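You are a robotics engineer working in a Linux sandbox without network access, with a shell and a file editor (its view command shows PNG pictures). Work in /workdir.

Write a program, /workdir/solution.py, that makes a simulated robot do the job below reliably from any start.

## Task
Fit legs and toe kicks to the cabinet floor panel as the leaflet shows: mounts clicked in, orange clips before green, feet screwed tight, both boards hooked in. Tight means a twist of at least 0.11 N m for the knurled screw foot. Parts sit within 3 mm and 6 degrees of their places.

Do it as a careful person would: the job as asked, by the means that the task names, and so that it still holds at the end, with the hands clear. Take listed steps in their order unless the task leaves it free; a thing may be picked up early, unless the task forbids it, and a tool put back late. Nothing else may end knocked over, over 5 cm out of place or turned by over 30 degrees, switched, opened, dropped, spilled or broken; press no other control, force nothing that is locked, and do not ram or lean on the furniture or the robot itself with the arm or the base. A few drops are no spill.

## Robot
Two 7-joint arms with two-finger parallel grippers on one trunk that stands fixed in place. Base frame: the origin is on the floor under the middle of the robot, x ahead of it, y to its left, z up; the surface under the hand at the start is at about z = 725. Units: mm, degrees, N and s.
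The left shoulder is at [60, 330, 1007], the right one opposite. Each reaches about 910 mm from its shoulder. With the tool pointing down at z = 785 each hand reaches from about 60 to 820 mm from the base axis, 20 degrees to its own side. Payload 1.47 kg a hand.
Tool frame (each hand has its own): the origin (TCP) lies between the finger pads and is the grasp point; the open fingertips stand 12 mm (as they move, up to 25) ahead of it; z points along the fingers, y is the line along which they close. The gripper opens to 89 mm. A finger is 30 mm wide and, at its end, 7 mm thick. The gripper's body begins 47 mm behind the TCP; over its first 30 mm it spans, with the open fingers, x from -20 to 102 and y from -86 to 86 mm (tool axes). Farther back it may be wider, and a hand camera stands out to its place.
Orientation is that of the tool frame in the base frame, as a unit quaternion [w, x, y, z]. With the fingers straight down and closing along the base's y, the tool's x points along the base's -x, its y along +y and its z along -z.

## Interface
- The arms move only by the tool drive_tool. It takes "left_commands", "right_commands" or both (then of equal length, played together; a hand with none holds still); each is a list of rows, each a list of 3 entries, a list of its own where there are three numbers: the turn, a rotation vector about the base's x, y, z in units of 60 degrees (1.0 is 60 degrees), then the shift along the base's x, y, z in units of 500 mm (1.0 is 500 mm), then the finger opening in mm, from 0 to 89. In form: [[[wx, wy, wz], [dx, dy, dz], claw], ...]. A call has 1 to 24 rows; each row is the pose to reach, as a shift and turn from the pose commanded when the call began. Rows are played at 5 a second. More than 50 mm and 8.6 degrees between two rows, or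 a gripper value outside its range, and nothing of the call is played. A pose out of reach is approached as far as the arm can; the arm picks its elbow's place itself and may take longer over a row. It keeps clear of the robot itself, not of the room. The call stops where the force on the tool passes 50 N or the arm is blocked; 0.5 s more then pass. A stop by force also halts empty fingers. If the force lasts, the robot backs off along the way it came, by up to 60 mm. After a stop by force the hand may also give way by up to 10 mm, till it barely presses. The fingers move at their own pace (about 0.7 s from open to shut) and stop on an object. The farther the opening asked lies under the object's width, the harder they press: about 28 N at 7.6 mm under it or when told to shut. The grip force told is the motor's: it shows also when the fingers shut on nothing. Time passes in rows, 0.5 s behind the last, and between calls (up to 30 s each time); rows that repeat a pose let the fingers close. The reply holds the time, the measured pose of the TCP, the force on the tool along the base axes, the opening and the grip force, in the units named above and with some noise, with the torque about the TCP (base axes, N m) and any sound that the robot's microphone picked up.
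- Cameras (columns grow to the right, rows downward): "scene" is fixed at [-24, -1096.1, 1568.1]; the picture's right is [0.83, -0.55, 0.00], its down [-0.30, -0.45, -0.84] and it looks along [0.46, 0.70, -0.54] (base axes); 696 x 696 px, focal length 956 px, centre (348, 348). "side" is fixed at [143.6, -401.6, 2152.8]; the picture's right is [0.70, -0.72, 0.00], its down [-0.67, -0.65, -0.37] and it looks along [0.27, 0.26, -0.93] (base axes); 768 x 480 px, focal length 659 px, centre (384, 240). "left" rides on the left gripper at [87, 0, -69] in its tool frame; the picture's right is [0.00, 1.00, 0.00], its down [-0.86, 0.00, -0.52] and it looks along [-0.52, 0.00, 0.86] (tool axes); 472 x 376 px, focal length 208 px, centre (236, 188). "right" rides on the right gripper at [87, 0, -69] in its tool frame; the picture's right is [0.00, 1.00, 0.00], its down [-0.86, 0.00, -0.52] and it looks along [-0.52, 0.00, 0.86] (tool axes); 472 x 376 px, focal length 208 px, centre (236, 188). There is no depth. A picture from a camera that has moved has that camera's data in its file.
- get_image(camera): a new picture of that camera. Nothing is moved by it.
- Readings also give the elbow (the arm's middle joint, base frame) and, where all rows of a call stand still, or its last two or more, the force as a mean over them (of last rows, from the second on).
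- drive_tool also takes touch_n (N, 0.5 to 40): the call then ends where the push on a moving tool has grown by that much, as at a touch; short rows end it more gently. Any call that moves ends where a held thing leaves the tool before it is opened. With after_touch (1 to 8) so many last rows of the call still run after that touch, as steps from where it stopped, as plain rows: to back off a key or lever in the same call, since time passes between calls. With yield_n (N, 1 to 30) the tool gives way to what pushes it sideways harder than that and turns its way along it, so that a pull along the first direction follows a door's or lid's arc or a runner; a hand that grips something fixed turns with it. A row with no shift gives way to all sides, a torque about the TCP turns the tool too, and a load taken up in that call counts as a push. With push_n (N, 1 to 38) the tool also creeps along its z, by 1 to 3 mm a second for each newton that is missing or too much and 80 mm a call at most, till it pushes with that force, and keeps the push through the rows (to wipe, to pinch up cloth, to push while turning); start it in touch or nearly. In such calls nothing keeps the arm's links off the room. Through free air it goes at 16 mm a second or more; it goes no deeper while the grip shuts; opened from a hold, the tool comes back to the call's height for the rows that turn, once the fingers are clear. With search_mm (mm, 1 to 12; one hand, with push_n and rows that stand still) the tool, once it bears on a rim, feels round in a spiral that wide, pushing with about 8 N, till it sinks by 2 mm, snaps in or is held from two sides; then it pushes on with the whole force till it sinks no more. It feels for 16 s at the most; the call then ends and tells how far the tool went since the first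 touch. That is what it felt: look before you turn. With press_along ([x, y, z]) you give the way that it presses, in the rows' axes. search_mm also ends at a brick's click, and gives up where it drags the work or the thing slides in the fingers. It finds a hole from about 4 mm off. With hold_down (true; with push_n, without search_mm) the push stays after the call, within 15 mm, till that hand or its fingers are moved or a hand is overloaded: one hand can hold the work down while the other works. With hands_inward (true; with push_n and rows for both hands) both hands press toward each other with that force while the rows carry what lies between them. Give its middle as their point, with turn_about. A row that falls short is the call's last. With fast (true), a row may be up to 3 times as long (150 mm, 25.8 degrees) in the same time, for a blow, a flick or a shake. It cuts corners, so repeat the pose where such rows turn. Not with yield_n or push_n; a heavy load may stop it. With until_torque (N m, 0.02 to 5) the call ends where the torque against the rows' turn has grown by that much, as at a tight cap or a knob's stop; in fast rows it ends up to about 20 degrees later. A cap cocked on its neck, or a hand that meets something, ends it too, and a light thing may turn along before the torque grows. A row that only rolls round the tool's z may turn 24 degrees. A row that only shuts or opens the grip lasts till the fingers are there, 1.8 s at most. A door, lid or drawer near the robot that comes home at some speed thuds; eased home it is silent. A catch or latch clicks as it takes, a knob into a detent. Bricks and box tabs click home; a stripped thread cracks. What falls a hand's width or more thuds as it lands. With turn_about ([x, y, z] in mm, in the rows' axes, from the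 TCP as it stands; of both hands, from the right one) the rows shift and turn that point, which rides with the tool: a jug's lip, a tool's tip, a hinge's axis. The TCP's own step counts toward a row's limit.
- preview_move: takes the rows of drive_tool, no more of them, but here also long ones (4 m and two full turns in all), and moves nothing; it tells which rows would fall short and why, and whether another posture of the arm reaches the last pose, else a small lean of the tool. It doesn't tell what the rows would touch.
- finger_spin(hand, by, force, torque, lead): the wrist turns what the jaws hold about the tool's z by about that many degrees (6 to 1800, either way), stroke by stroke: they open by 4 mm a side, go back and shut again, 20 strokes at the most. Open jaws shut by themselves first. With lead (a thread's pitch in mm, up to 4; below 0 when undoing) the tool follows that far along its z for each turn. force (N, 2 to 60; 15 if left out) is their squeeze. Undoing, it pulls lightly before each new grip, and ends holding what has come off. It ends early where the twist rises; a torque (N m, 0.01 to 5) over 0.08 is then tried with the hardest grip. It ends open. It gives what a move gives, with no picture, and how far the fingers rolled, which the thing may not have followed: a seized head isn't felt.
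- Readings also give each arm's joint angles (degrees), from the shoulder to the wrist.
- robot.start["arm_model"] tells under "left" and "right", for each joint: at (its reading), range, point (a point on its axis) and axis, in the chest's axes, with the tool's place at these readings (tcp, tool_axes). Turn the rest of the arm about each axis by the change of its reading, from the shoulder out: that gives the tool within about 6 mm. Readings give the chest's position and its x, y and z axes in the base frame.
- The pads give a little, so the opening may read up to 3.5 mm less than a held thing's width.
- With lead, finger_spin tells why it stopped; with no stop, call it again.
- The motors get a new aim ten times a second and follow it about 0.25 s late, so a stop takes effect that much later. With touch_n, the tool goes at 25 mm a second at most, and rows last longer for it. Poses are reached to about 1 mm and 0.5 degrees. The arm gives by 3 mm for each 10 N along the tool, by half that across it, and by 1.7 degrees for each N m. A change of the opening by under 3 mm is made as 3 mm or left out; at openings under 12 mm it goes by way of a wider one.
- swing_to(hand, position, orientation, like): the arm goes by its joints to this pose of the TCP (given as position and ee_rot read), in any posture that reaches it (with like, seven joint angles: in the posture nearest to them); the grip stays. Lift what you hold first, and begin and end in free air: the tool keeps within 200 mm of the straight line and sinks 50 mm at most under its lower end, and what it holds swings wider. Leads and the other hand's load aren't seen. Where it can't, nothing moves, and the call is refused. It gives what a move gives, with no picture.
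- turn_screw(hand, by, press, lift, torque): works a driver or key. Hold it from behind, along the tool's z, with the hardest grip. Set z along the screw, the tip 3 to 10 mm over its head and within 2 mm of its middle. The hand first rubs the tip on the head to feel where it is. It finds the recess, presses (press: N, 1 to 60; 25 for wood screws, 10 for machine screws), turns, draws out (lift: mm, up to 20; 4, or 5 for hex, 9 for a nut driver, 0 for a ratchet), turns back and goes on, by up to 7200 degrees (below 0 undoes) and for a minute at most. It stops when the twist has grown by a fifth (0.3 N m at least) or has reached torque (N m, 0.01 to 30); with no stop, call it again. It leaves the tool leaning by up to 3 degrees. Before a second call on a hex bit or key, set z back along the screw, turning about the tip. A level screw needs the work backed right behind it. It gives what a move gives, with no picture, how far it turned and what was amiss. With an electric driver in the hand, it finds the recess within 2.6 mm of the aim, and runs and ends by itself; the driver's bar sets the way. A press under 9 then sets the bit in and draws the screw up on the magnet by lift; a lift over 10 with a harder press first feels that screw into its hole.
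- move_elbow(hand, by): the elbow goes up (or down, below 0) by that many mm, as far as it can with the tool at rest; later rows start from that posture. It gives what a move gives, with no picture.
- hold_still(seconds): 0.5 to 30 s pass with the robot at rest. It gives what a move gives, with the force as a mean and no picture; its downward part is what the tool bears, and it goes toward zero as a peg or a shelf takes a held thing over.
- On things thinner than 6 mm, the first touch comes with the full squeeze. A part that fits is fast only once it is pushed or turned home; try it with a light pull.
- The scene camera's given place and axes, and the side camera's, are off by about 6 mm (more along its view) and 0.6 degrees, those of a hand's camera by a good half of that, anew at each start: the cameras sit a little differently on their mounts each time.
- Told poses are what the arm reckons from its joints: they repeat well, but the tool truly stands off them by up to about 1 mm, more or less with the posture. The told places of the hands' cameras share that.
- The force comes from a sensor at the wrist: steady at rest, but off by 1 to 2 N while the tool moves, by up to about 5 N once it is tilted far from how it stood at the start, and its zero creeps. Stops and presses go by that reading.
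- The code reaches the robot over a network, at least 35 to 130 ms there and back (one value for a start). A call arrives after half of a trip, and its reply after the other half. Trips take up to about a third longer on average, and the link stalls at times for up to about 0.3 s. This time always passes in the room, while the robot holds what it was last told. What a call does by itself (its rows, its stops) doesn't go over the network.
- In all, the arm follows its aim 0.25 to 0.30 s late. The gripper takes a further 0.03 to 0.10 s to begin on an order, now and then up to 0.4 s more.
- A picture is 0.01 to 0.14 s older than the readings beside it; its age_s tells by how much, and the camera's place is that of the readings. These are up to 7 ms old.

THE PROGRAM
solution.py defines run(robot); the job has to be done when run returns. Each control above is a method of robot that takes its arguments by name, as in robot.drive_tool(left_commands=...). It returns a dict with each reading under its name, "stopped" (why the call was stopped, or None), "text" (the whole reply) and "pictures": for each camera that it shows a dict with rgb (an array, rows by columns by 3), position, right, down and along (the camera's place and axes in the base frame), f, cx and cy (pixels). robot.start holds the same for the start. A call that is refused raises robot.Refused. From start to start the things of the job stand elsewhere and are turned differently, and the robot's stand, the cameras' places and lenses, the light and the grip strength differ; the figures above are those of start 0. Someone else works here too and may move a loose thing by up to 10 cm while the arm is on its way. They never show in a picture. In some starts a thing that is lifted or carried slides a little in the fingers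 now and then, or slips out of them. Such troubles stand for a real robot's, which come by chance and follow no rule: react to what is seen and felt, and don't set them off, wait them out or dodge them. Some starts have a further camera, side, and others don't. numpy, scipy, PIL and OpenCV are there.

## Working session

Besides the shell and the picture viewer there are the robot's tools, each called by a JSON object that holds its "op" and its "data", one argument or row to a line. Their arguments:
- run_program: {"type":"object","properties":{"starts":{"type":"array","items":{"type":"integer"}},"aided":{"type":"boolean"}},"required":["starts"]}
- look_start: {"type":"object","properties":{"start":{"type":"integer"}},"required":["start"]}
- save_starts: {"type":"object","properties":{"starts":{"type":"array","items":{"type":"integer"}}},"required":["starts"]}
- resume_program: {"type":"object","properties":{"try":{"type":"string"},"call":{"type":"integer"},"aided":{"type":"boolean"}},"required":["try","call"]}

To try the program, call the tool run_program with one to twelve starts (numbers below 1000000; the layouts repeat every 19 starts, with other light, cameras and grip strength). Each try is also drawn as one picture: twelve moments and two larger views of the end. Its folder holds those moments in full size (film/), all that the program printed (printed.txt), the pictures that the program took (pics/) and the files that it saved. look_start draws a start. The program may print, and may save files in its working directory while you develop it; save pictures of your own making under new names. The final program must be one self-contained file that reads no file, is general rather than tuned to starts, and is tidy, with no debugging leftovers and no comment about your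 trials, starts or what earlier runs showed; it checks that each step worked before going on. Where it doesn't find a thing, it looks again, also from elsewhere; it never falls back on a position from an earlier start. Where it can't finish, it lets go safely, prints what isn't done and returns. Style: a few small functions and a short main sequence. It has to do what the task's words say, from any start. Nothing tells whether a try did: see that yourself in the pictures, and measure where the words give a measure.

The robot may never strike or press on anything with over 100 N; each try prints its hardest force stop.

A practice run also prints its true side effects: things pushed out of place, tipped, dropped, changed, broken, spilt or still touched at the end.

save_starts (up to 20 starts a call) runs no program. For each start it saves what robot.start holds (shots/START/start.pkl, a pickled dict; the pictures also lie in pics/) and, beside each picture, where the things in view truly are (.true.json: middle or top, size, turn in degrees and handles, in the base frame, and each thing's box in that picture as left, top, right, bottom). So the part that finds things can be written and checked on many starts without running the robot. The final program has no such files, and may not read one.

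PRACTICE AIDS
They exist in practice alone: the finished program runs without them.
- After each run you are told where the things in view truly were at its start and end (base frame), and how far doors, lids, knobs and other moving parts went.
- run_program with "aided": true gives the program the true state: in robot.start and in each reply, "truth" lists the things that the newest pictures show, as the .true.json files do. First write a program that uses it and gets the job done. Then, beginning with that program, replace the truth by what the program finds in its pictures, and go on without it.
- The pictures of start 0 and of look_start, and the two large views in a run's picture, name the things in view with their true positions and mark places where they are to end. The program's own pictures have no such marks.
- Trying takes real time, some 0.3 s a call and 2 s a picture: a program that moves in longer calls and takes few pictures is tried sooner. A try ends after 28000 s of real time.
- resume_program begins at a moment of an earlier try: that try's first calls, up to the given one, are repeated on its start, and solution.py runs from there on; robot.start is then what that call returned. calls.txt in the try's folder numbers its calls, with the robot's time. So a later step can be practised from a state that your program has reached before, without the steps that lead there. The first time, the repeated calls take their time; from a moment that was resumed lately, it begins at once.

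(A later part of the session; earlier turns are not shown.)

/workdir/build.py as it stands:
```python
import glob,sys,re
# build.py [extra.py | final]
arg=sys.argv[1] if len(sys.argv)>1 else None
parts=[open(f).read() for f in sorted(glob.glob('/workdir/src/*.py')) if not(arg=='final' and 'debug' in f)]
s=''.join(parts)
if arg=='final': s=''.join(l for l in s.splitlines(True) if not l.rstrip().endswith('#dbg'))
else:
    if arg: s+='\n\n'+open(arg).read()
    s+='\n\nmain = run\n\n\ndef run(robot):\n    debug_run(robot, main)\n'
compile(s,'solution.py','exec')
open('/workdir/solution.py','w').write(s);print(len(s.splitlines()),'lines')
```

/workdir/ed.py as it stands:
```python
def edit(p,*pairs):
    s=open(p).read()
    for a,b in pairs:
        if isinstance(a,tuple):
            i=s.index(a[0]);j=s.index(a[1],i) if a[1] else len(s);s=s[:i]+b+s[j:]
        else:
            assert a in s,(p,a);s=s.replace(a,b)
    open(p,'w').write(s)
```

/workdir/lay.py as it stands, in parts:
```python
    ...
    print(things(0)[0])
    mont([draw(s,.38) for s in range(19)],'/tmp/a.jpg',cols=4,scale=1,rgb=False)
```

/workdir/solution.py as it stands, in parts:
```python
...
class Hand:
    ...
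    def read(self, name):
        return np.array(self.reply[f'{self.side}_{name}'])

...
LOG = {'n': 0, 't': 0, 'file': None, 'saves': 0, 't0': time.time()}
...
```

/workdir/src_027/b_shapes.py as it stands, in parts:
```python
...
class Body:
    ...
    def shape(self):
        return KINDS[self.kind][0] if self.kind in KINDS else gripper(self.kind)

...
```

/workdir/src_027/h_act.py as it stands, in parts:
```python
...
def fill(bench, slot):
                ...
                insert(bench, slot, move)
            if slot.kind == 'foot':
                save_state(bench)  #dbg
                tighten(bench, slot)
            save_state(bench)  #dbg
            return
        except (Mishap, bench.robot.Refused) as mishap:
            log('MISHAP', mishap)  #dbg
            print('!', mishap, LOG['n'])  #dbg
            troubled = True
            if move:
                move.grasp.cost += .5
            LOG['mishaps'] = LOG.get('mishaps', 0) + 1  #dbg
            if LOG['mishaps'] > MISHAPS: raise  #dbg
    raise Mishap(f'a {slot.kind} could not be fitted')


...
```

```bash
cd /workdir && python3 build.py final && awk 'length>120{print FILENAME": "FNR}' solution.py; grep -nE "dbg|log\(|LOG|save\(|pickle|open\(|print" solution.py; python3 - <<'EOF'
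import ast,re,collections
s=open('/workdir/solution.py').read();t=ast.parse(s)
words=collections.Counter(re.findall(r'\w+',s))
for n in ast.walk(t):
    if isinstance(n,(ast.FunctionDef,ast.ClassDef)) and words[n.name]<2: print('unused def',n.name)
    if isinstance(n,ast.FunctionDef):
        loads={x.id for x in ast.walk(n) if isinstance(x,ast.Name) and isinstance(x.ctx,ast.Load)}
        stores={x.id for x in ast.walk(n) if isinstance(x,ast.Name) and isinstance(x.ctx,ast.Store)}|{a.arg for a in n.args.args}
        u=stores-loads-{'_','self'}
        if u: print(n.name,u)
        if n.end_lineno-n.lineno>24: print('long',n.name,n.end_lineno-n.lineno)
for n in t.body:
    if isinstance(n,ast.Assign):
        for x in ast.walk(n.targets[0]):
            if isinstance(x,ast.Name) and words[x.id]<2: print('unused',x.id)
EOF
tail -75 solution.py
```

```text
1596 lines
322:        return np.log(np.median(light / light[:, 1:2], 0) / [1.06, 1, .92])
326:        red, green, blue = np.moveaxis(np.log(light / self.grey) - self.hand.cast * (1 - .8 * light[..., 1:2]), -1, 0)
1595:        print(f'Stopped: {trouble}. Not done:', ', '.join(slot.kind for slot in SLOTS[done:]))
long candidates 27
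long stray_candidates 26
long route 34
        foot, bench.filled[slot] = (raised(pose, -PITCH * angle / 360) for pose in (foot, bench.filled[slot]))
        stops = stops + 1 if slowly and resisted else 0
        if stops >= 2 and left < 400:
            bench.filled[slot] = raised(slot.seat, -THREAD)
            return rise(bench, hand)
        if left < -700:
            break
    doubt(bench, slot)
    raise Mishap('the foot does not get tight')


# ---------------------------------------------------------------- the job

def free(bench, hand):
    """Takes a hand out of whatever it was doing. What it still holds is put on the table."""
    hand.rest()
    if hand.held and hand.read('opening') > 6:
        hand.ease()
        part = look_holding(hand).screens[-1]
        grasp = Grasp(inv(hand.held.pose), hand.read('opening'), 0, 0, False)
        moves = set_downs(bench, part, {(hand, grasp): 0}) or rightings(bench, part, {(hand, grasp): 0})
        if moves:
            return set_down(bench, min(moves, key=lambda move: move.cost))
        hand.lower(raised(hand.aim, TABLE - part.skin(20)[:, 2].min()), 4)
    if hand.held:
        bench.loose.append(Body(hand.held.kind, hand.pose @ hand.held.pose))
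    let_go(bench, hand, max(hand.opening, min(OPEN, int(hand.read('opening')) + 10)))


def fill(bench, slot):
    """Brings a part into the slot, by way of the table if need be, and makes it fast."""
    move, troubled = None, False
    for _ in range(16):
        try:
            if troubled:
                free(bench, bench.active)
                bench.active.park()
                resurvey(bench)
            troubled = False
            if slot not in bench.filled:
                move = plan(bench, slot)
                pick(bench, move)
                if move.turn is None:
                    troubled = not set_down(bench, move)
                    continue
                insert(bench, slot, move)
            if slot.kind == 'foot':
                tighten(bench, slot)
            return
        except (Mishap, bench.robot.Refused) as mishap:
            troubled = True
            if move:
                move.grasp.cost += .5
    raise Mishap(f'a {slot.kind} could not be fitted')


def retire(bench):
    """Lets go safely and takes the hands out of the way."""
    with contextlib.suppress(Mishap, bench.robot.Refused):
        if bench.panel:
            free(bench, bench.active)
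        for hand in bench.hands:
            hand.park()


def run(robot):
    bench, done = Bench(robot), 0
    try:
        survey(bench)
        for slot in SLOTS:
            fill(bench, slot)
            done += 1
    except Exception as trouble:
        print(f'Stopped: {trouble}. Not done:', ', '.join(slot.kind for slot in SLOTS[done:]))
    retire(bench)
```

```bash
cd /workdir && cat > /tmp/e.py <<'EOF'
from ed import edit
edit('src/h_act.py',
('''            print('!', mishap, LOG['n'])  #dbg
''','''            print(f'Looking again, as {mishap}.')
'''))
EOF
PYTHONPATH=. python3 /tmp/e.py && python3 build.py final && rm -rf src_028 && cp -r src src_028 && cp solution.py final_028.py
```

```text
1597 lines
```

{"op": "run_program", "data": {
  "starts": [116,117,118,119,120,121,122,123,124,125,126,127]
}}

```text
start 116: the program ran to its end; ended at 1836 s after 1113 calls; force stops 0; side effects: none; picture: runs/028_start116/film.png
truly, at the start (base frame, mm): square cabinet leg middle [599.0, 144.0, 772.0], turned 141.0 degrees; square cabinet leg middle [906.0, 211.0, 772.0], turned 147.0 degrees; square cabinet leg middle [853.0, 243.0, 772.0], turned 4.0 degrees; square cabinet leg middle [899.0, 360.0, 772.0], turned 74.0 degrees; orange kick clip middle [778.0, -345.0, 732.0], turned -126.0 degrees; orange kick clip middle [536.0, -338.0, 732.0], turned -84.0 degrees; green kick clip middle [613.0, -256.0, 732.0], turned -16.0 degrees; green kick clip middle [893.0, -341.0, 732.0], turned 78.0 degrees; long toe kick middle [692.0, 327.0, 779.0], turned 177.0 degrees; short toe kick middle [705.0, -421.0, 779.0], turned 0.0 degrees; black leg mount middle [757.0, 208.0, 740.0], turned 171.0 degrees; knurled screw foot middle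 [499.0, -213.0, 743.0], turned 124.0 degrees; black leg mount middle [521.0, 204.0, 740.0], turned -48.0 degrees; knurled screw foot middle [601.0, -530.0, 743.0], turned -97.0 degrees; black leg mount middle [512.0, 1.0, 740.0], turned -12.0 degrees; knurled screw foot middle [655.0, -344.0, 743.0], turned -22.0 degrees
truly, at the end (base frame, mm): square cabinet leg middle [762.0, -139.0, 793.0], turned 91.0 degrees; square cabinet leg middle [622.0, 40.0, 793.0], turned 180.0 degrees; square cabinet leg middle [622.0, -139.0, 793.0], turned -1.0 degrees; square cabinet leg middle [762.0, 40.0, 793.0], turned 89.0 degrees; orange kick clip middle [610.0, -139.0, 774.0], turned -90.0 degrees; orange kick clip middle [610.0, 41.0, 774.0], turned -90.0 degrees; green kick clip middle [762.0, -152.0, 774.0], turned -1.0 degrees; green kick clip middle [622.0, -152.0, 788.0], turned 0.0 degrees; long toe kick middle [577.0, -50.0, 793.0], turned -90.0 degrees; short toe kick middle [699.0, -183.0, 793.0], turned 0.0 degrees; black leg mount middle [762.0, 41.0, 752.0], turned -180.0 degrees; knurled screw foot middle [762.0, 40.0, 839.0], turned 158.0 degrees; black leg mount middle [762.0, -139.0, 752.0], turned -180.0 degrees; knurled screw foot middle [622.0, 40.0, 839.0], turned -30.0 degrees; black leg mount middle [622.0, -139.0, 752.0], turned 0.0 degrees; knurled screw foot middle [622.0, -139.0, 839.0], turned -20.0 degrees
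Looking again, as the right hand was held up.

start 117: the program ran to its end; ended at 1893 s after 1128 calls; force stops 0; side effects: none; picture: runs/028_start117/film.png
truly, at the start (base frame, mm): square cabinet leg middle [762.0, -63.0, 772.0], turned 85.0 degrees; square cabinet leg middle [441.0, 221.0, 772.0], turned 91.0 degrees; square cabinet leg middle [887.0, 194.0, 772.0], turned 159.0 degrees; square cabinet leg middle [733.0, 201.0, 772.0], turned -20.0 degrees; orange kick clip middle [688.0, -300.0, 732.0], turned -73.0 degrees; orange kick clip middle [779.0, -396.0, 732.0], turned -105.0 degrees; green kick clip middle [678.0, -383.0, 732.0], turned 48.0 degrees; green kick clip middle [525.0, -622.0, 732.0], turned 61.0 degrees; long toe kick middle [584.0, 283.0, 779.0], turned -178.0 degrees; short toe kick middle [557.0, -481.0, 779.0], turned 1.0 degrees; black leg mount middle [515.0, 110.0, 740.0], turned -30.0 degrees; knurled screw foot middle [390.0, -265.0, 743.0], turned 53.0 degrees; black leg mount middle [521.0, 368.0, 740.0], turned -73.0 degrees; knurled screw foot middle [456.0, -390.0, 743.0], turned 117.0 degrees; black leg mount middle [658.0, 118.0, 740.0], turned 2.0 degrees; knurled screw foot middle [568.0, -305.0, 743.0], turned -158.0 degrees
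truly, at the end (base frame, mm): square cabinet leg middle [661.0, -10.0, 793.0], turned 89.0 degrees; square cabinet leg middle [661.0, -190.0, 793.0], turned -1.0 degrees; square cabinet leg middle [521.0, -10.0, 793.0], turned 179.0 degrees; square cabinet leg middle [521.0, -190.0, 793.0], turned -90.0 degrees; orange kick clip middle [509.0, -10.0, 774.0], turned -91.0 degrees; orange kick clip middle [509.0, -190.0, 774.0], turned -90.0 degrees; green kick clip middle [521.0, -202.0, 788.0], turned 0.0 degrees; green kick clip middle [661.0, -203.0, 774.0], turned 0.0 degrees; long toe kick middle [476.0, -101.0, 793.0], turned -90.0 degrees; short toe kick middle [598.0, -235.0, 793.0], turned 0.0 degrees; black leg mount middle [661.0, -190.0, 752.0], turned -90.0 degrees; knurled screw foot middle [521.0, -10.0, 839.0], turned 89.0 degrees; black leg mount middle [521.0, -10.0, 752.0], turned 180.0 degrees; knurled screw foot middle [661.0, -190.0, 839.0], turned 153.0 degrees; black leg mount middle [661.0, -10.0, 752.0], turned 0.0 degrees; knurled screw foot middle [661.0, -10.0, 839.0], turned -123.0 degrees
Looking again, as a leg slipped out of the fingers.
Looking again, as the leg would not go in.

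start 118: the program ran to its end; ended at 1619 s after 921 calls; force stops 0; side effects: none; picture: runs/028_start118/film.png
truly, at the start (base frame, mm): square cabinet leg middle [541.0, 117.0, 772.0], turned -51.0 degrees; square cabinet leg middle [692.0, 100.0, 772.0], turned 124.0 degrees; square cabinet leg middle [771.0, -54.0, 772.0], turned 110.0 degrees; square cabinet leg middle [748.0, 153.0, 772.0], turned -80.0 degrees; orange kick clip middle [574.0, -325.0, 732.0], turned 176.0 degrees; orange kick clip middle [762.0, -240.0, 732.0], turned 4.0 degrees; green kick clip middle [731.0, -480.0, 732.0], turned -170.0 degrees; green kick clip middle [823.0, -431.0, 732.0], turned -27.0 degrees; long toe kick middle [562.0, 330.0, 775.0], turned -167.0 degrees; short toe kick middle [480.0, -553.0, 775.0], turned 165.0 degrees; black leg mount middle [455.0, 114.0, 740.0], turned -142.0 degrees; knurled screw foot middle [480.0, -316.0, 743.0], turned -31.0 degrees; black leg mount middle [474.0, 210.0, 740.0], turned 46.0 degrees; knurled screw foot middle [399.0, -444.0, 743.0], turned 146.0 degrees; black leg mount middle [650.0, 180.0, 740.0], turned -178.0 degrees; knurled screw foot middle [723.0, -346.0, 743.0], turned 95.0 degrees
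truly, at the end (base frame, mm): square cabinet leg middle [661.0, -190.0, 793.0], turned -91.0 degrees; square cabinet leg middle [661.0, -10.0, 793.0], turned 180.0 degrees; square cabinet leg middle [521.0, -10.0, 793.0], turned 89.0 degrees; square cabinet leg middle [522.0, -190.0, 793.0], turned -180.0 degrees; orange kick clip middle [509.0, -10.0, 774.0], turned -90.0 degrees; orange kick clip middle [509.0, -190.0, 774.0], turned -90.0 degrees; green kick clip middle [661.0, -202.0, 774.0], turned 0.0 degrees; green kick clip middle [521.0, -202.0, 788.0], turned 0.0 degrees; long toe kick middle [477.0, -101.0, 793.0], turned -90.0 degrees; short toe kick middle [598.0, -234.0, 793.0], turned 0.0 degrees; black leg mount middle [521.0, -190.0, 752.0], turned -180.0 degrees; knurled screw foot middle [521.0, -10.0, 839.0], turned 2.0 degrees; black leg mount middle [661.0, -190.0, 752.0], turned 0.0 degrees; knurled screw foot middle [522.0, -190.0, 839.0], turned 121.0 degrees; black leg mount middle [661.0, -10.0, 752.0], turned -90.0 degrees; knurled screw foot middle [661.0, -10.0, 839.0], turned 131.0 degrees

start 119: the program ran to its end; ended at 1538 s after 903 calls; force stops 0; side effects: none; picture: runs/028_start119/film.png
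truly, at the start (base frame, mm): square cabinet leg middle [789.0, 147.0, 772.0], turned 54.0 degrees; square cabinet leg middle [449.0, 410.0, 772.0], turned 127.0 degrees; square cabinet leg middle [609.0, 418.0, 772.0], turned 23.0 degrees; square cabinet leg middle [816.0, 223.0, 772.0], turned -34.0 degrees; orange kick clip middle [649.0, -258.0, 732.0], turned 158.0 degrees; orange kick clip middle [550.0, -341.0, 732.0], turned 85.0 degrees; green kick clip middle [742.0, -249.0, 732.0], turned -98.0 degrees; green kick clip middle [690.0, -383.0, 732.0], turned -84.0 degrees; long toe kick middle [590.0, 327.0, 779.0], turned -180.0 degrees; short toe kick middle [594.0, -489.0, 775.0], turned -2.0 degrees; black leg mount middle [440.0, 152.0, 740.0], turned -111.0 degrees; knurled screw foot middle [410.0, -221.0, 743.0], turned -98.0 degrees; black leg mount middle [435.0, 241.0, 740.0], turned -164.0 degrees; knurled screw foot middle [497.0, -412.0, 743.0], turned 83.0 degrees; black leg mount middle [554.0, 213.0, 740.0], turned 80.0 degrees; knurled screw foot middle [541.0, -255.0, 743.0], turned -4.0 degrees
truly, at the end (base frame, mm): square cabinet leg middle [521.0, 40.0, 793.0], turned 90.0 degrees; square cabinet leg middle [521.0, -140.0, 793.0], turned 0.0 degrees; square cabinet leg middle [661.0, 40.0, 793.0], turned 90.0 degrees; square cabinet leg middle [661.0, -141.0, 793.0], turned 0.0 degrees; orange kick clip middle [509.0, 40.0, 774.0], turned -91.0 degrees; orange kick clip middle [509.0, -140.0, 774.0], turned -90.0 degrees; green kick clip middle [521.0, -153.0, 788.0], turned -1.0 degrees; green kick clip middle [661.0, -153.0, 774.0], turned 0.0 degrees; long toe kick middle [477.0, -50.0, 793.0], turned -90.0 degrees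; short toe kick middle [598.0, -185.0, 793.0], turned 0.0 degrees; black leg mount middle [661.0, -140.0, 752.0], turned 180.0 degrees; black leg mount middle [661.0, 40.0, 752.0], turned 180.0 degrees; knurled screw foot middle [521.0, -140.0, 839.0], turned 59.0 degrees; black leg mount middle [521.0, -140.0, 752.0], turned 0.0 degrees; knurled screw foot middle [661.0, -141.0, 839.0], turned -29.0 degrees; black leg mount middle [521.0, 40.0, 752.0], turned -90.0 degrees

start 120: the program ran to its end; ended at 1558 s after 915 calls; force stops 0; side effects: none; picture: runs/028_start120/film.png
truly, at the start (base frame, mm): square cabinet leg middle [717.0, 134.0, 772.0], turned 85.0 degrees; square cabinet leg middle [420.0, -82.0, 772.0], turned -17.0 degrees; square cabinet leg middle [885.0, 192.0, 772.0], turned -43.0 degrees; square cabinet leg middle [788.0, 142.0, 772.0], turned -152.0 degrees; orange kick clip middle [660.0, -398.0, 732.0], turned -144.0 degrees; orange kick clip middle [650.0, -309.0, 732.0], turned -5.0 degrees; green kick clip middle [732.0, -298.0, 732.0], turned -93.0 degrees; green kick clip middle [753.0, -411.0, 732.0], turned 71.0 degrees; long toe kick middle [560.0, 323.0, 779.0], turned -166.0 degrees; short toe kick middle [594.0, -485.0, 779.0], turned 3.0 degrees; black leg mount middle [447.0, 99.0, 740.0], turned -102.0 degrees; knurled screw foot middle [465.0, -332.0, 743.0], turned -90.0 degrees; black leg mount middle [473.0, 177.0, 740.0], turned -4.0 degrees; knurled screw foot middle [653.0, -592.0, 743.0], turned 20.0 degrees; black leg mount middle [540.0, 100.0, 740.0], turned 158.0 degrees; knurled screw foot middle [565.0, -348.0, 743.0], turned -109.0 degrees
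truly, at the end (base frame, mm): square cabinet leg middle [521.0, -190.0, 793.0], turned 0.0 degrees; square cabinet leg middle [661.0, -190.0, 793.0], turned -91.0 degrees; square cabinet leg middle [521.0, -10.0, 793.0], turned -1.0 degrees; square cabinet leg middle [662.0, -10.0, 793.0], turned -180.0 degrees; orange kick clip middle [509.0, -10.0, 774.0], turned -90.0 degrees; orange kick clip middle [508.0, -190.0, 774.0], turned -90.0 degrees; green kick clip middle [520.0, -202.0, 788.0], turned 0.0 degrees; green kick clip middle [661.0, -202.0, 774.0], turned 0.0 degrees; long toe kick middle [476.0, -100.0, 793.0], turned -90.0 degrees; short toe kick middle [598.0, -235.0, 793.0], turned 0.0 degrees; black leg mount middle [521.0, -190.0, 752.0], turned 180.0 degrees; knurled screw foot middle [521.0, -190.0, 839.0], turned -54.0 degrees; black leg mount middle [661.0, -10.0, 752.0], turned 0.0 degrees; knurled screw foot middle [521.0, -10.0, 839.0], turned 83.0 degrees; black leg mount middle [661.0, -190.0, 752.0], turned 90.0 degrees; knurled screw foot middle [662.0, -10.0, 839.0], turned -72.0 degrees

start 121: the program ran to its end; ended at 1561 s after 909 calls; force stops 0; side effects: none; picture: runs/028_start121/film.png
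truly, at the start (base frame, mm): square cabinet leg middle [715.0, 179.0, 772.0], turned -113.0 degrees; square cabinet leg middle [442.0, 176.0, 772.0], turned -119.0 degrees; square cabinet leg middle [518.0, 371.0, 772.0], turned -98.0 degrees; square cabinet leg middle [842.0, 243.0, 772.0], turned 49.0 degrees; orange kick clip middle [866.0, -383.0, 732.0], turned 164.0 degrees; orange kick clip middle [741.0, -306.0, 732.0], turned -157.0 degrees; green kick clip middle [736.0, -235.0, 732.0], turned -91.0 degrees; green kick clip middle [776.0, -399.0, 732.0], turned 148.0 degrees; long toe kick middle [713.0, 332.0, 779.0], turned -174.0 degrees; short toe kick middle [539.0, -498.0, 775.0], turned -25.0 degrees; black leg mount middle [414.0, 41.0, 740.0], turned 167.0 degrees; knurled screw foot middle [473.0, -278.0, 743.0], turned -100.0 degrees; black leg mount middle [464.0, 290.0, 740.0], turned -107.0 degrees; knurled screw foot middle [442.0, -386.0, 743.0], turned 28.0 degrees; black leg mount middle [722.0, 243.0, 740.0], turned 170.0 degrees; knurled screw foot middle [623.0, -256.0, 743.0], turned -175.0 degrees
truly, at the end (base frame, mm): square cabinet leg middle [521.0, -140.0, 793.0], turned 180.0 degrees; square cabinet leg middle [661.0, -140.0, 793.0], turned 180.0 degrees; square cabinet leg middle [661.0, 40.0, 793.0], turned -91.0 degrees; square cabinet leg middle [521.0, 40.0, 793.0], turned 89.0 degrees; orange kick clip middle [509.0, -140.0, 774.0], turned -90.0 degrees; orange kick clip middle [509.0, 40.0, 774.0], turned -91.0 degrees; green kick clip middle [661.0, -152.0, 774.0], turned 0.0 degrees; green kick clip middle [521.0, -152.0, 788.0], turned -1.0 degrees; long toe kick middle [477.0, -50.0, 793.0], turned -90.0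 degrees; short toe kick middle [598.0, -184.0, 793.0], turned 0.0 degrees; black leg mount middle [661.0, -140.0, 752.0], turned 90.0 degrees; knurled screw foot middle [661.0, -140.0, 839.0], turned -94.0 degrees; black leg mount middle [521.0, -140.0, 752.0], turned 180.0 degrees; knurled screw foot middle [521.0, -140.0, 839.0], turned 4.0 degrees; black leg mount middle [521.0, 40.0, 752.0], turned -90.0 degrees; knurled screw foot middle [521.0, 40.0, 839.0], turned -139.0 degrees

start 122: the program ran to its end; ended at 1564 s after 893 calls; force stops 0; side effects: none; picture: runs/028_start122/film.png
truly, at the start (base frame, mm): square cabinet leg middle [748.0, 163.0, 772.0], turned -24.0 degrees; square cabinet leg middle [764.0, 281.0, 772.0], turned 135.0 degrees; square cabinet leg middle [760.0, -40.0, 772.0], turned -175.0 degrees; square cabinet leg middle [759.0, 222.0, 772.0], turned 39.0 degrees; orange kick clip middle [633.0, -259.0, 732.0], turned -114.0 degrees; orange kick clip middle [447.0, -385.0, 732.0], turned -174.0 degrees; green kick clip middle [702.0, -405.0, 732.0], turned -114.0 degrees; green kick clip middle [737.0, -265.0, 732.0], turned 21.0 degrees; long toe kick middle [550.0, 364.0, 779.0], turned 175.0 degrees; short toe kick middle [650.0, -513.0, 775.0], turned 22.0 degrees; black leg mount middle [487.0, 171.0, 740.0], turned -20.0 degrees; knurled screw foot middle [542.0, -319.0, 743.0], turned -101.0 degrees; black leg mount middle [513.0, 268.0, 740.0], turned -85.0 degrees; knurled screw foot middle [438.0, -295.0, 743.0], turned -13.0 degrees; black leg mount middle [600.0, 155.0, 740.0], turned 108.0 degrees; knurled screw foot middle [414.0, -179.0, 743.0], turned -115.0 degrees
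truly, at the end (base frame, mm): square cabinet leg middle [521.0, 40.0, 793.0], turned -1.0 degrees; square cabinet leg middle [521.0, -140.0, 793.0], turned 0.0 degrees; square cabinet leg middle [661.0, -140.0, 793.0], turned 180.0 degrees; square cabinet leg middle [661.0, 40.0, 793.0], turned 0.0 degrees; orange kick clip middle [509.0, 40.0, 774.0], turned -90.0 degrees; orange kick clip middle [509.0, -140.0, 774.0], turned -90.0 degrees; green kick clip middle [521.0, -153.0, 788.0], turned 0.0 degrees; green kick clip middle [661.0, -152.0, 774.0], turned 0.0 degrees; long toe kick middle [477.0, -50.0, 793.0], turned -90.0 degrees; short toe kick middle [599.0, -185.0, 793.0], turned 0.0 degrees; black leg mount middle [661.0, -140.0, 752.0], turned -90.0 degrees; knurled screw foot middle [521.0, 40.0, 839.0], turned -65.0 degrees; black leg mount middle [521.0, -140.0, 752.0], turned -180.0 degrees; knurled screw foot middle [661.0, -140.0, 839.0], turned -9.0 degrees; black leg mount middle [661.0, 40.0, 752.0], turned 90.0 degrees; knurled screw foot middle [661.0, 40.0, 839.0], turned -79.0 degrees

start 123: the program ran to its end; ended at 1772 s after 996 calls; force stops 0; side effects: none; picture: runs/028_start123/film.png
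truly, at the start (base frame, mm): square cabinet leg middle [708.0, 362.0, 772.0], turned -135.0 degrees; square cabinet leg middle [534.0, 214.0, 772.0], turned -2.0 degrees; square cabinet leg middle [757.0, 110.0, 772.0], turned -64.0 degrees; square cabinet leg middle [675.0, 209.0, 772.0], turned -32.0 degrees; orange kick clip middle [611.0, -327.0, 732.0], turned -176.0 degrees; orange kick clip middle [541.0, -325.0, 732.0], turned -4.0 degrees; green kick clip middle [753.0, -321.0, 732.0], turned -81.0 degrees; green kick clip middle [799.0, -435.0, 732.0], turned -115.0 degrees; long toe kick middle [646.0, 275.0, 779.0], turned -180.0 degrees; short toe kick middle [759.0, -506.0, 779.0], turned -1.0 degrees; black leg mount middle [462.0, 112.0, 740.0], turned 166.0 degrees; knurled screw foot middle [614.0, -612.0, 743.0], turned 120.0 degrees; black leg mount middle [471.0, 190.0, 740.0], turned 166.0 degrees; knurled screw foot middle [529.0, -449.0, 743.0], turned 74.0 degrees; black leg mount middle [578.0, 116.0, 740.0], turned -115.0 degrees; knurled screw foot middle [931.0, -318.0, 743.0], turned 47.0 degrees
truly, at the end (base frame, mm): square cabinet leg middle [571.0, -10.0, 793.0], turned 179.0 degrees; square cabinet leg middle [711.0, -189.0, 793.0], turned -90.0 degrees; square cabinet leg middle [571.0, -190.0, 793.0], turned 180.0 degrees; square cabinet leg middle [711.0, -9.0, 793.0], turned -91.0 degrees; orange kick clip middle [559.0, -10.0, 774.0], turned -91.0 degrees; orange kick clip middle [559.0, -190.0, 774.0], turned -91.0 degrees; green kick clip middle [711.0, -202.0, 774.0], turned -1.0 degrees; green kick clip middle [571.0, -202.0, 788.0], turned -1.0 degrees; long toe kick middle [527.0, -99.0, 793.0], turned -90.0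 degrees; short toe kick middle [647.0, -234.0, 793.0], turned 0.0 degrees; black leg mount middle [571.0, -190.0, 752.0], turned 90.0 degrees; knurled screw foot middle [711.0, -9.0, 839.0], turned -175.0 degrees; black leg mount middle [711.0, -10.0, 752.0], turned -180.0 degrees; knurled screw foot middle [571.0, -10.0, 839.0], turned 110.0 degrees; black leg mount middle [711.0, -190.0, 752.0], turned -180.0 degrees; knurled screw foot middle [571.0, -190.0, 839.0], turned 53.0 degrees
Looking again, as a foot has been moved.

start 124: the program ran to its end; ended at 1570 s after 932 calls; force stops 0; side effects: none; picture: runs/028_start124/film.png
truly, at the start (base frame, mm): square cabinet leg middle [769.0, -45.0, 772.0], turned -82.0 degrees; square cabinet leg middle [671.0, 198.0, 772.0], turned 78.0 degrees; square cabinet leg middle [527.0, 126.0, 772.0], turned 118.0 degrees; square cabinet leg middle [803.0, 159.0, 772.0], turned 39.0 degrees; orange kick clip middle [679.0, -331.0, 732.0], turned -98.0 degrees; orange kick clip middle [570.0, -582.0, 732.0], turned -84.0 degrees; green kick clip middle [744.0, -545.0, 732.0], turned -34.0 degrees; green kick clip middle [775.0, -457.0, 732.0], turned 102.0 degrees; long toe kick middle [546.0, 322.0, 779.0], turned -179.0 degrees; short toe kick middle [576.0, -470.0, 779.0], turned 1.0 degrees; black leg mount middle [451.0, 143.0, 740.0], turned -161.0 degrees; knurled screw foot middle [416.0, -104.0, 743.0], turned 96.0 degrees; black leg mount middle [433.0, 256.0, 740.0], turned 85.0 degrees; knurled screw foot middle [465.0, -358.0, 743.0], turned -168.0 degrees; black leg mount middle [638.0, 98.0, 740.0], turned 172.0 degrees; knurled screw foot middle [563.0, -371.0, 743.0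], turned -1.0 degrees
truly, at the end (base frame, mm): square cabinet leg middle [661.0, -10.0, 793.0], turned -90.0 degrees; square cabinet leg middle [521.0, -190.0, 793.0], turned 0.0 degrees; square cabinet leg middle [661.0, -190.0, 793.0], turned 89.0 degrees; square cabinet leg middle [521.0, -10.0, 793.0], turned 89.0 degrees; orange kick clip middle [509.0, -10.0, 774.0], turned -90.0 degrees; orange kick clip middle [508.0, -190.0, 774.0], turned -90.0 degrees; green kick clip middle [661.0, -202.0, 774.0], turned 0.0 degrees; green kick clip middle [520.0, -202.0, 788.0], turned -1.0 degrees; long toe kick middle [476.0, -100.0, 793.0], turned -90.0 degrees; short toe kick middle [598.0, -235.0, 793.0], turned 0.0 degrees; black leg mount middle [661.0, -190.0, 752.0], turned 180.0 degrees; knurled screw foot middle [661.0, -190.0, 839.0], turned 102.0 degrees; black leg mount middle [521.0, -10.0, 752.0], turned 180.0 degrees; knurled screw foot middle [661.0, -10.0, 839.0], turned -132.0 degrees; black leg mount middle [521.0, -190.0, 752.0], turned 90.0 degrees; knurled screw foot middle [521.0, -10.0, 839.0], turned 35.0 degrees

start 125: the program ran to its end; ended at 1732 s after 1016 calls; force stops 0; side effects: none; picture: runs/028_start125/film.png
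truly, at the start (base frame, mm): square cabinet leg middle [706.0, 205.0, 772.0], turned 78.0 degrees; square cabinet leg middle [765.0, -16.0, 772.0], turned 68.0 degrees; square cabinet leg middle [789.0, 158.0, 772.0], turned -136.0 degrees; square cabinet leg middle [868.0, 176.0, 772.0], turned -29.0 degrees; orange kick clip middle [638.0, -240.0, 732.0], turned -82.0 degrees; orange kick clip middle [874.0, -411.0, 732.0], turned -30.0 degrees; green kick clip middle [734.0, -268.0, 732.0], turned 135.0 degrees; green kick clip middle [758.0, -351.0, 732.0], turned -92.0 degrees; long toe kick middle [674.0, 343.0, 779.0], turned 165.0 degrees; short toe kick middle [617.0, -439.0, 779.0], turned 14.0 degrees; black leg mount middle [450.0, 170.0, 740.0], turned -111.0 degrees; knurled screw foot middle [497.0, -258.0, 743.0], turned -148.0 degrees; black leg mount middle [441.0, 276.0, 740.0], turned -113.0 degrees; knurled screw foot middle [448.0, -374.0, 743.0], turned 84.0 degrees; black leg mount middle [625.0, 195.0, 740.0], turned 154.0 degrees; knurled screw foot middle [637.0, -344.0, 743.0], turned 101.0 degrees
truly, at the end (base frame, mm): square cabinet leg middle [660.0, -140.0, 793.0], turned 89.0 degrees; square cabinet leg middle [661.0, 40.0, 793.0], turned 90.0 degrees; square cabinet leg middle [520.0, -140.0, 793.0], turned 179.0 degrees; square cabinet leg middle [521.0, 40.0, 793.0], turned -1.0 degrees; orange kick clip middle [508.0, 40.0, 774.0], turned -91.0 degrees; orange kick clip middle [508.0, -140.0, 774.0], turned -91.0 degrees; green kick clip middle [660.0, -153.0, 774.0], turned 0.0 degrees; green kick clip middle [520.0, -153.0, 788.0], turned -1.0 degrees; long toe kick middle [476.0, -49.0, 793.0], turned -90.0 degrees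; short toe kick middle [598.0, -185.0, 793.0], turned 0.0 degrees; black leg mount middle [660.0, -140.0, 752.0], turned 180.0 degrees; knurled screw foot middle [520.0, 40.0, 839.0], turned -113.0 degrees; black leg mount middle [661.0, 40.0, 752.0], turned 180.0 degrees; knurled screw foot middle [660.0, -140.0, 839.0], turned 119.0 degrees; black leg mount middle [521.0, 40.0, 752.0], turned 90.0 degrees; knurled screw foot middle [661.0, 40.0, 839.0], turned 138.0 degrees
Looking again, as a mount has been moved.

start 126: the program ran to its end; ended at 1835 s after 1121 calls; force stops 0; side effects: none; picture: runs/028_start126/film.png
truly, at the start (base frame, mm): square cabinet leg middle [813.0, 251.0, 772.0], turned 3.0 degrees; square cabinet leg middle [618.0, 249.0, 772.0], turned -113.0 degrees; square cabinet leg middle [502.0, 197.0, 772.0], turned -18.0 degrees; square cabinet leg middle [753.0, 2.0, 772.0], turned 78.0 degrees; orange kick clip middle [672.0, -258.0, 732.0], turned 55.0 degrees; orange kick clip middle [765.0, -110.0, 732.0], turned 176.0 degrees; green kick clip middle [562.0, -561.0, 732.0], turned -78.0 degrees; green kick clip middle [760.0, -316.0, 732.0], turned -91.0 degrees; long toe kick middle [710.0, 307.0, 775.0], turned 0.0 degrees; short toe kick middle [629.0, -414.0, 779.0], turned 5.0 degrees; black leg mount middle [468.0, 371.0, 740.0], turned 69.0 degrees; knurled screw foot middle [439.0, -281.0, 743.0], turned 79.0 degrees; black leg mount middle [568.0, 410.0, 740.0], turned -103.0 degrees; knurled screw foot middle [452.0, -425.0, 743.0], turned -48.0 degrees; black leg mount middle [700.0, 240.0, 740.0], turned 0.0 degrees; knurled screw foot middle [649.0, -339.0, 743.0], turned 103.0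 degrees
truly, at the end (base frame, mm): square cabinet leg middle [520.0, 40.0, 793.0], turned -1.0 degrees; square cabinet leg middle [520.0, -140.0, 793.0], turned 91.0 degrees; square cabinet leg middle [660.0, -140.0, 793.0], turned -90.0 degrees; square cabinet leg middle [660.0, 40.0, 793.0], turned 90.0 degrees; orange kick clip middle [507.0, 40.0, 774.0], turned -90.0 degrees; orange kick clip middle [507.0, -140.0, 774.0], turned -90.0 degrees; green kick clip middle [661.0, -153.0, 774.0], turned 2.0 degrees; green kick clip middle [520.0, -152.0, 788.0], turned 3.0 degrees; long toe kick middle [475.0, -51.0, 793.0], turned -90.0 degrees; short toe kick middle [596.0, -185.0, 793.0], turned 0.0 degrees; black leg mount middle [660.0, -140.0, 752.0], turned 90.0 degrees; knurled screw foot middle [660.0, 40.0, 839.0], turned 115.0 degrees; black leg mount middle [660.0, 40.0, 752.0], turned -180.0 degrees; knurled screw foot middle [660.0, -140.0, 839.0], turned 21.0 degrees; black leg mount middle [520.0, 40.0, 752.0], turned -90.0 degrees; knurled screw foot middle [520.0, -140.0, 839.0], turned 51.0 degrees
Looking again, as the orange clip has turned in the fingers.

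start 127: the program ran to its end; ended at 1616 s after 943 calls; force stops 0; side effects: none; picture: runs/028_start127/film.png
truly, at the start (base frame, mm): square cabinet leg middle [922.0, 261.0, 772.0], turned 95.0 degrees; square cabinet leg middle [779.0, 227.0, 772.0], turned 28.0 degrees; square cabinet leg middle [546.0, 318.0, 772.0], turned -39.0 degrees; square cabinet leg middle [652.0, 308.0, 772.0], turned -97.0 degrees; orange kick clip middle [656.0, -223.0, 732.0], turned -85.0 degrees; orange kick clip middle [497.0, -445.0, 732.0], turned 100.0 degrees; green kick clip middle [694.0, -298.0, 732.0], turned 72.0 degrees; green kick clip middle [794.0, -292.0, 732.0], turned -94.0 degrees; long toe kick middle [640.0, 377.0, 779.0], turned -180.0 degrees; short toe kick middle [647.0, -377.0, 779.0], turned 0.0 degrees; black leg mount middle [463.0, 73.0, 740.0], turned -168.0 degrees; knurled screw foot middle [461.0, -122.0, 743.0], turned 91.0 degrees; black leg mount middle [472.0, 302.0, 740.0], turned -19.0 degrees; knurled screw foot middle [620.0, -487.0, 743.0], turned -114.0 degrees; black leg mount middle [576.0, 249.0, 740.0], turned -85.0 degrees; knurled screw foot middle [467.0, -269.0, 743.0], turned -23.0 degrees
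truly, at the end (base frame, mm): square cabinet leg middle [571.0, 90.0, 793.0], turned 90.0 degrees; square cabinet leg middle [711.0, 90.0, 793.0], turned 0.0 degrees; square cabinet leg middle [711.0, -90.0, 793.0], turned -90.0 degrees; square cabinet leg middle [571.0, -90.0, 793.0], turned -180.0 degrees; orange kick clip middle [558.0, 90.0, 774.0], turned -90.0 degrees; orange kick clip middle [558.0, -90.0, 774.0], turned -90.0 degrees; green kick clip middle [571.0, -102.0, 788.0], turned 0.0 degrees; green kick clip middle [711.0, -102.0, 774.0], turned 0.0 degrees; long toe kick middle [526.0, 0.0, 793.0], turned -90.0 degrees; short toe kick middle [647.0, -135.0, 793.0], turned 0.0 degrees; black leg mount middle [711.0, -90.0, 752.0], turned 180.0 degrees; knurled screw foot middle [711.0, 90.0, 839.0], turned 125.0 degrees; black leg mount middle [571.0, -90.0, 752.0], turned 0.0 degrees; knurled screw foot middle [571.0, 90.0, 839.0], turned -49.0 degrees; black leg mount middle [571.0, 90.0, 752.0], turned 0.0 degrees; knurled screw foot middle [711.0, -90.0, 839.0], turned -16.0 degrees
```

```bash
cd /workdir && ls runs/028_start116 runs/028_start116/film | head -40 && python3 -c "
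from PIL import Image
print(Image.open('runs/028_start116/film.png').size)"
```

```text
runs/028_start116:
calls.txt
film
film.png
pics
printed.txt
solution.py

runs/028_start116/film:
00_0s.png
01_52s.png
02_89s.png
03_185s.png
04_287s.png
05_443s.png
06_620s.png
07_907s.png
08_1061s.png
09_1307s.png
10_1529s.png
11_1836s.png
(1280, 1000)
```

View /workdir/runs/028_start117/film.png

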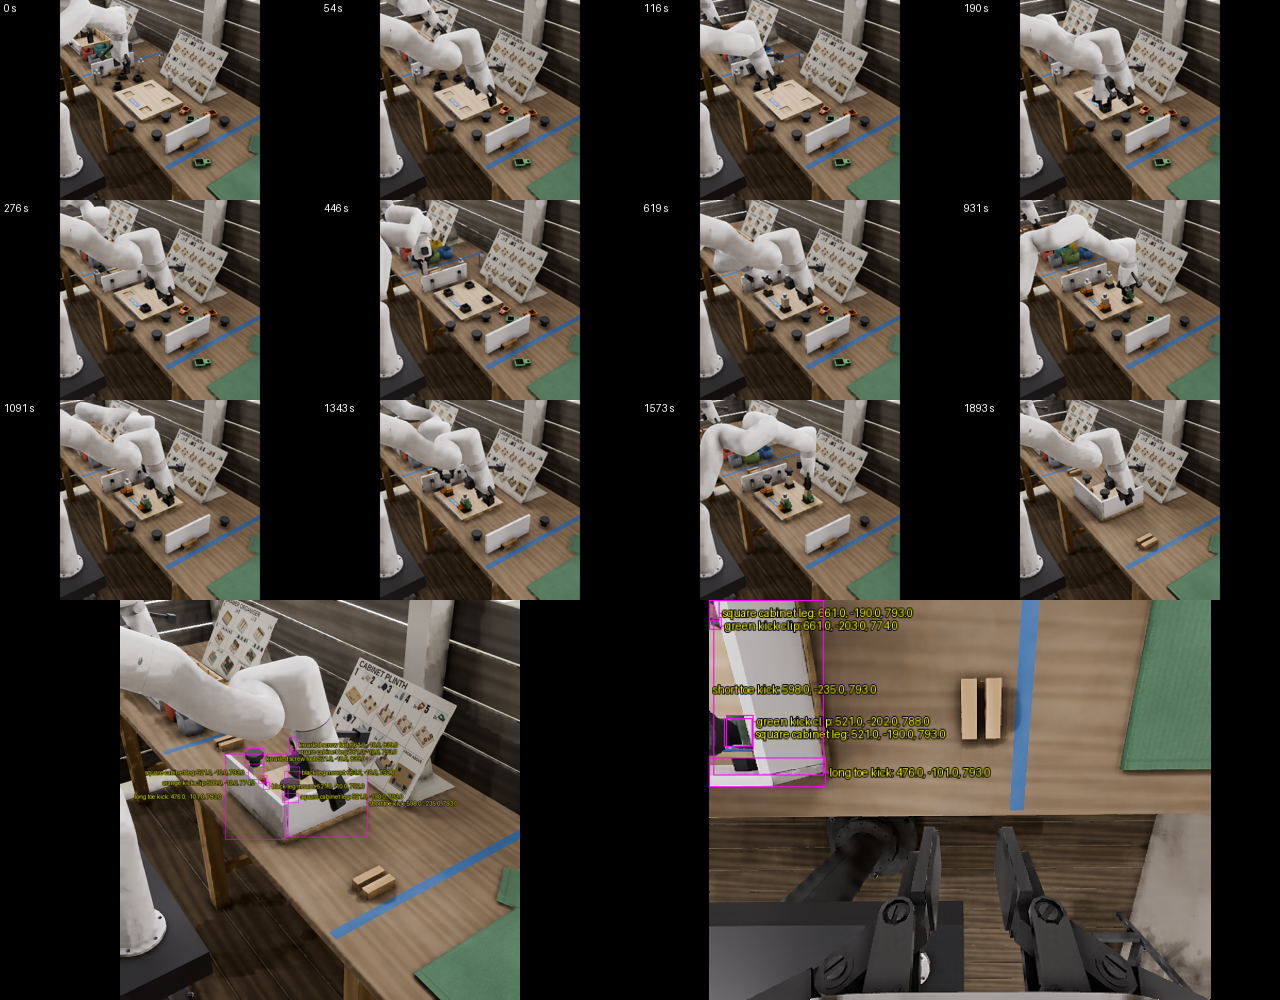

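```bash
cd /workdir && head -c 1500 runs/028_start116/calls.txt; echo; grep -n -i -E "stop|torque" runs/028_start116/calls.txt | cut -c1-260 | head -20; ls runs/028_start116/pics | tail -5
```

```text
1 3.4 s swing_to
2 6.8 s swing_to
3 6.8 s preview_move
4 10.0 s drive_tool
5 11.1 s hold_still
6 11.1 s get_image
7 13.8 s swing_to
8 13.8 s preview_move
9 16.4 s drive_tool
10 17.5 s hold_still
11 17.5 s get_image
12 20.1 s swing_to
13 20.1 s preview_move
14 24.1 s drive_tool
15 25.2 s hold_still
16 25.2 s get_image
17 25.3 s preview_move
18 31.5 s drive_tool
19 32.6 s hold_still
20 32.6 s get_image
21 35.9 s swing_to
22 35.9 s preview_move
23 39.7 s drive_tool
24 40.8 s hold_still
25 40.8 s get_image
26 40.9 s preview_move
27 46.9 s drive_tool
28 48.0 s hold_still
29 48.0 s get_image
30 50.2 s swing_to
31 50.3 s preview_move
32 52.3 s drive_tool
33 53.3 s hold_still
34 53.4 s get_image
35 53.5 s preview_move
36 55.9 s drive_tool
37 56.9 s hold_still
38 57.0 s get_image
39 57.0 s preview_move
40 58.8 s drive_tool
41 59.9 s hold_still
42 59.9 s get_image
43 60.0 s preview_move
44 62.6 s drive_tool
45 63.6 s hold_still
46 63.7 s get_image
47 63.8 s preview_move
48 65.3 s drive_tool
49 66.4 s hold_still
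50 66.5 s get_image
51 66.5 s preview_move
52 68.7 s drive_tool
53 69.8 s hold_still
54 69.8 s get_image
55 71.8 s swing_to
56 71.8 s preview_move
57 72.8 s drive_tool
58 73.9 s hold_still
59 74.0 s get_image
60 74.0 s preview_move
61 75.6 s drive_tool
62 76.6 s hold_still
63 76.7 s get_image
64 76.8 s preview_move
65 78.5 s drive_tool
66 79.7 s hold_still
67 79.8 s get_image
68 79.9 s preview_move
69 82.5 s drive_tool
70 83.5 s hold_still
71 83.6 s get_image
72 83.7 s preview_m
906_right.png
913_right.json
913_right.png
917_right.json
917_right.png
```

```bash
cd /workdir && python3 - <<'EOF'
import glob,cv2,numpy as np,re
ims=[]
for s in range(116,128):
    P=sorted(glob.glob(f'runs/028_start{s}/pics/*.png'),key=lambda f:int(re.findall(r'/(\d+)_',f)[-1]))
    im=cv2.resize(cv2.imread(P[-1]),(400,319));cv2.putText(im,str(s),(5,25),0,.8,(0,255,255),2);ims.append(im)
cv2.imwrite('/tmp/a.jpg',np.vstack([np.hstack(ims[i:i+4]) for i in (0,4,8)]))
ims=[]
for s in range(116,128):
    im=cv2.imread(sorted(glob.glob(f'runs/028_start{s}/film/*.png'))[-1]);h,w=im.shape[:2]
    im=cv2.resize(im[int(.2*h):int(.75*h),int(.15*w):int(.8*w)],(400,338));cv2.putText(im,str(s),(5,25),0,.8,(0,255,255),2);ims.append(im)
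cv2.imwrite('/tmp/b.jpg',np.vstack([np.hstack(ims[i:i+4]) for i in (0,4,8)]))
EOF
cat runs/028_*/printed.txt
```

```text
Looking again, as the right hand was held up.
Looking again, as a leg slipped out of the fingers.
Looking again, as the leg would not go in.
Looking again, as a foot has been moved.
Looking again, as a mount has been moved.
Looking again, as the orange clip has turned in the fingers.
```

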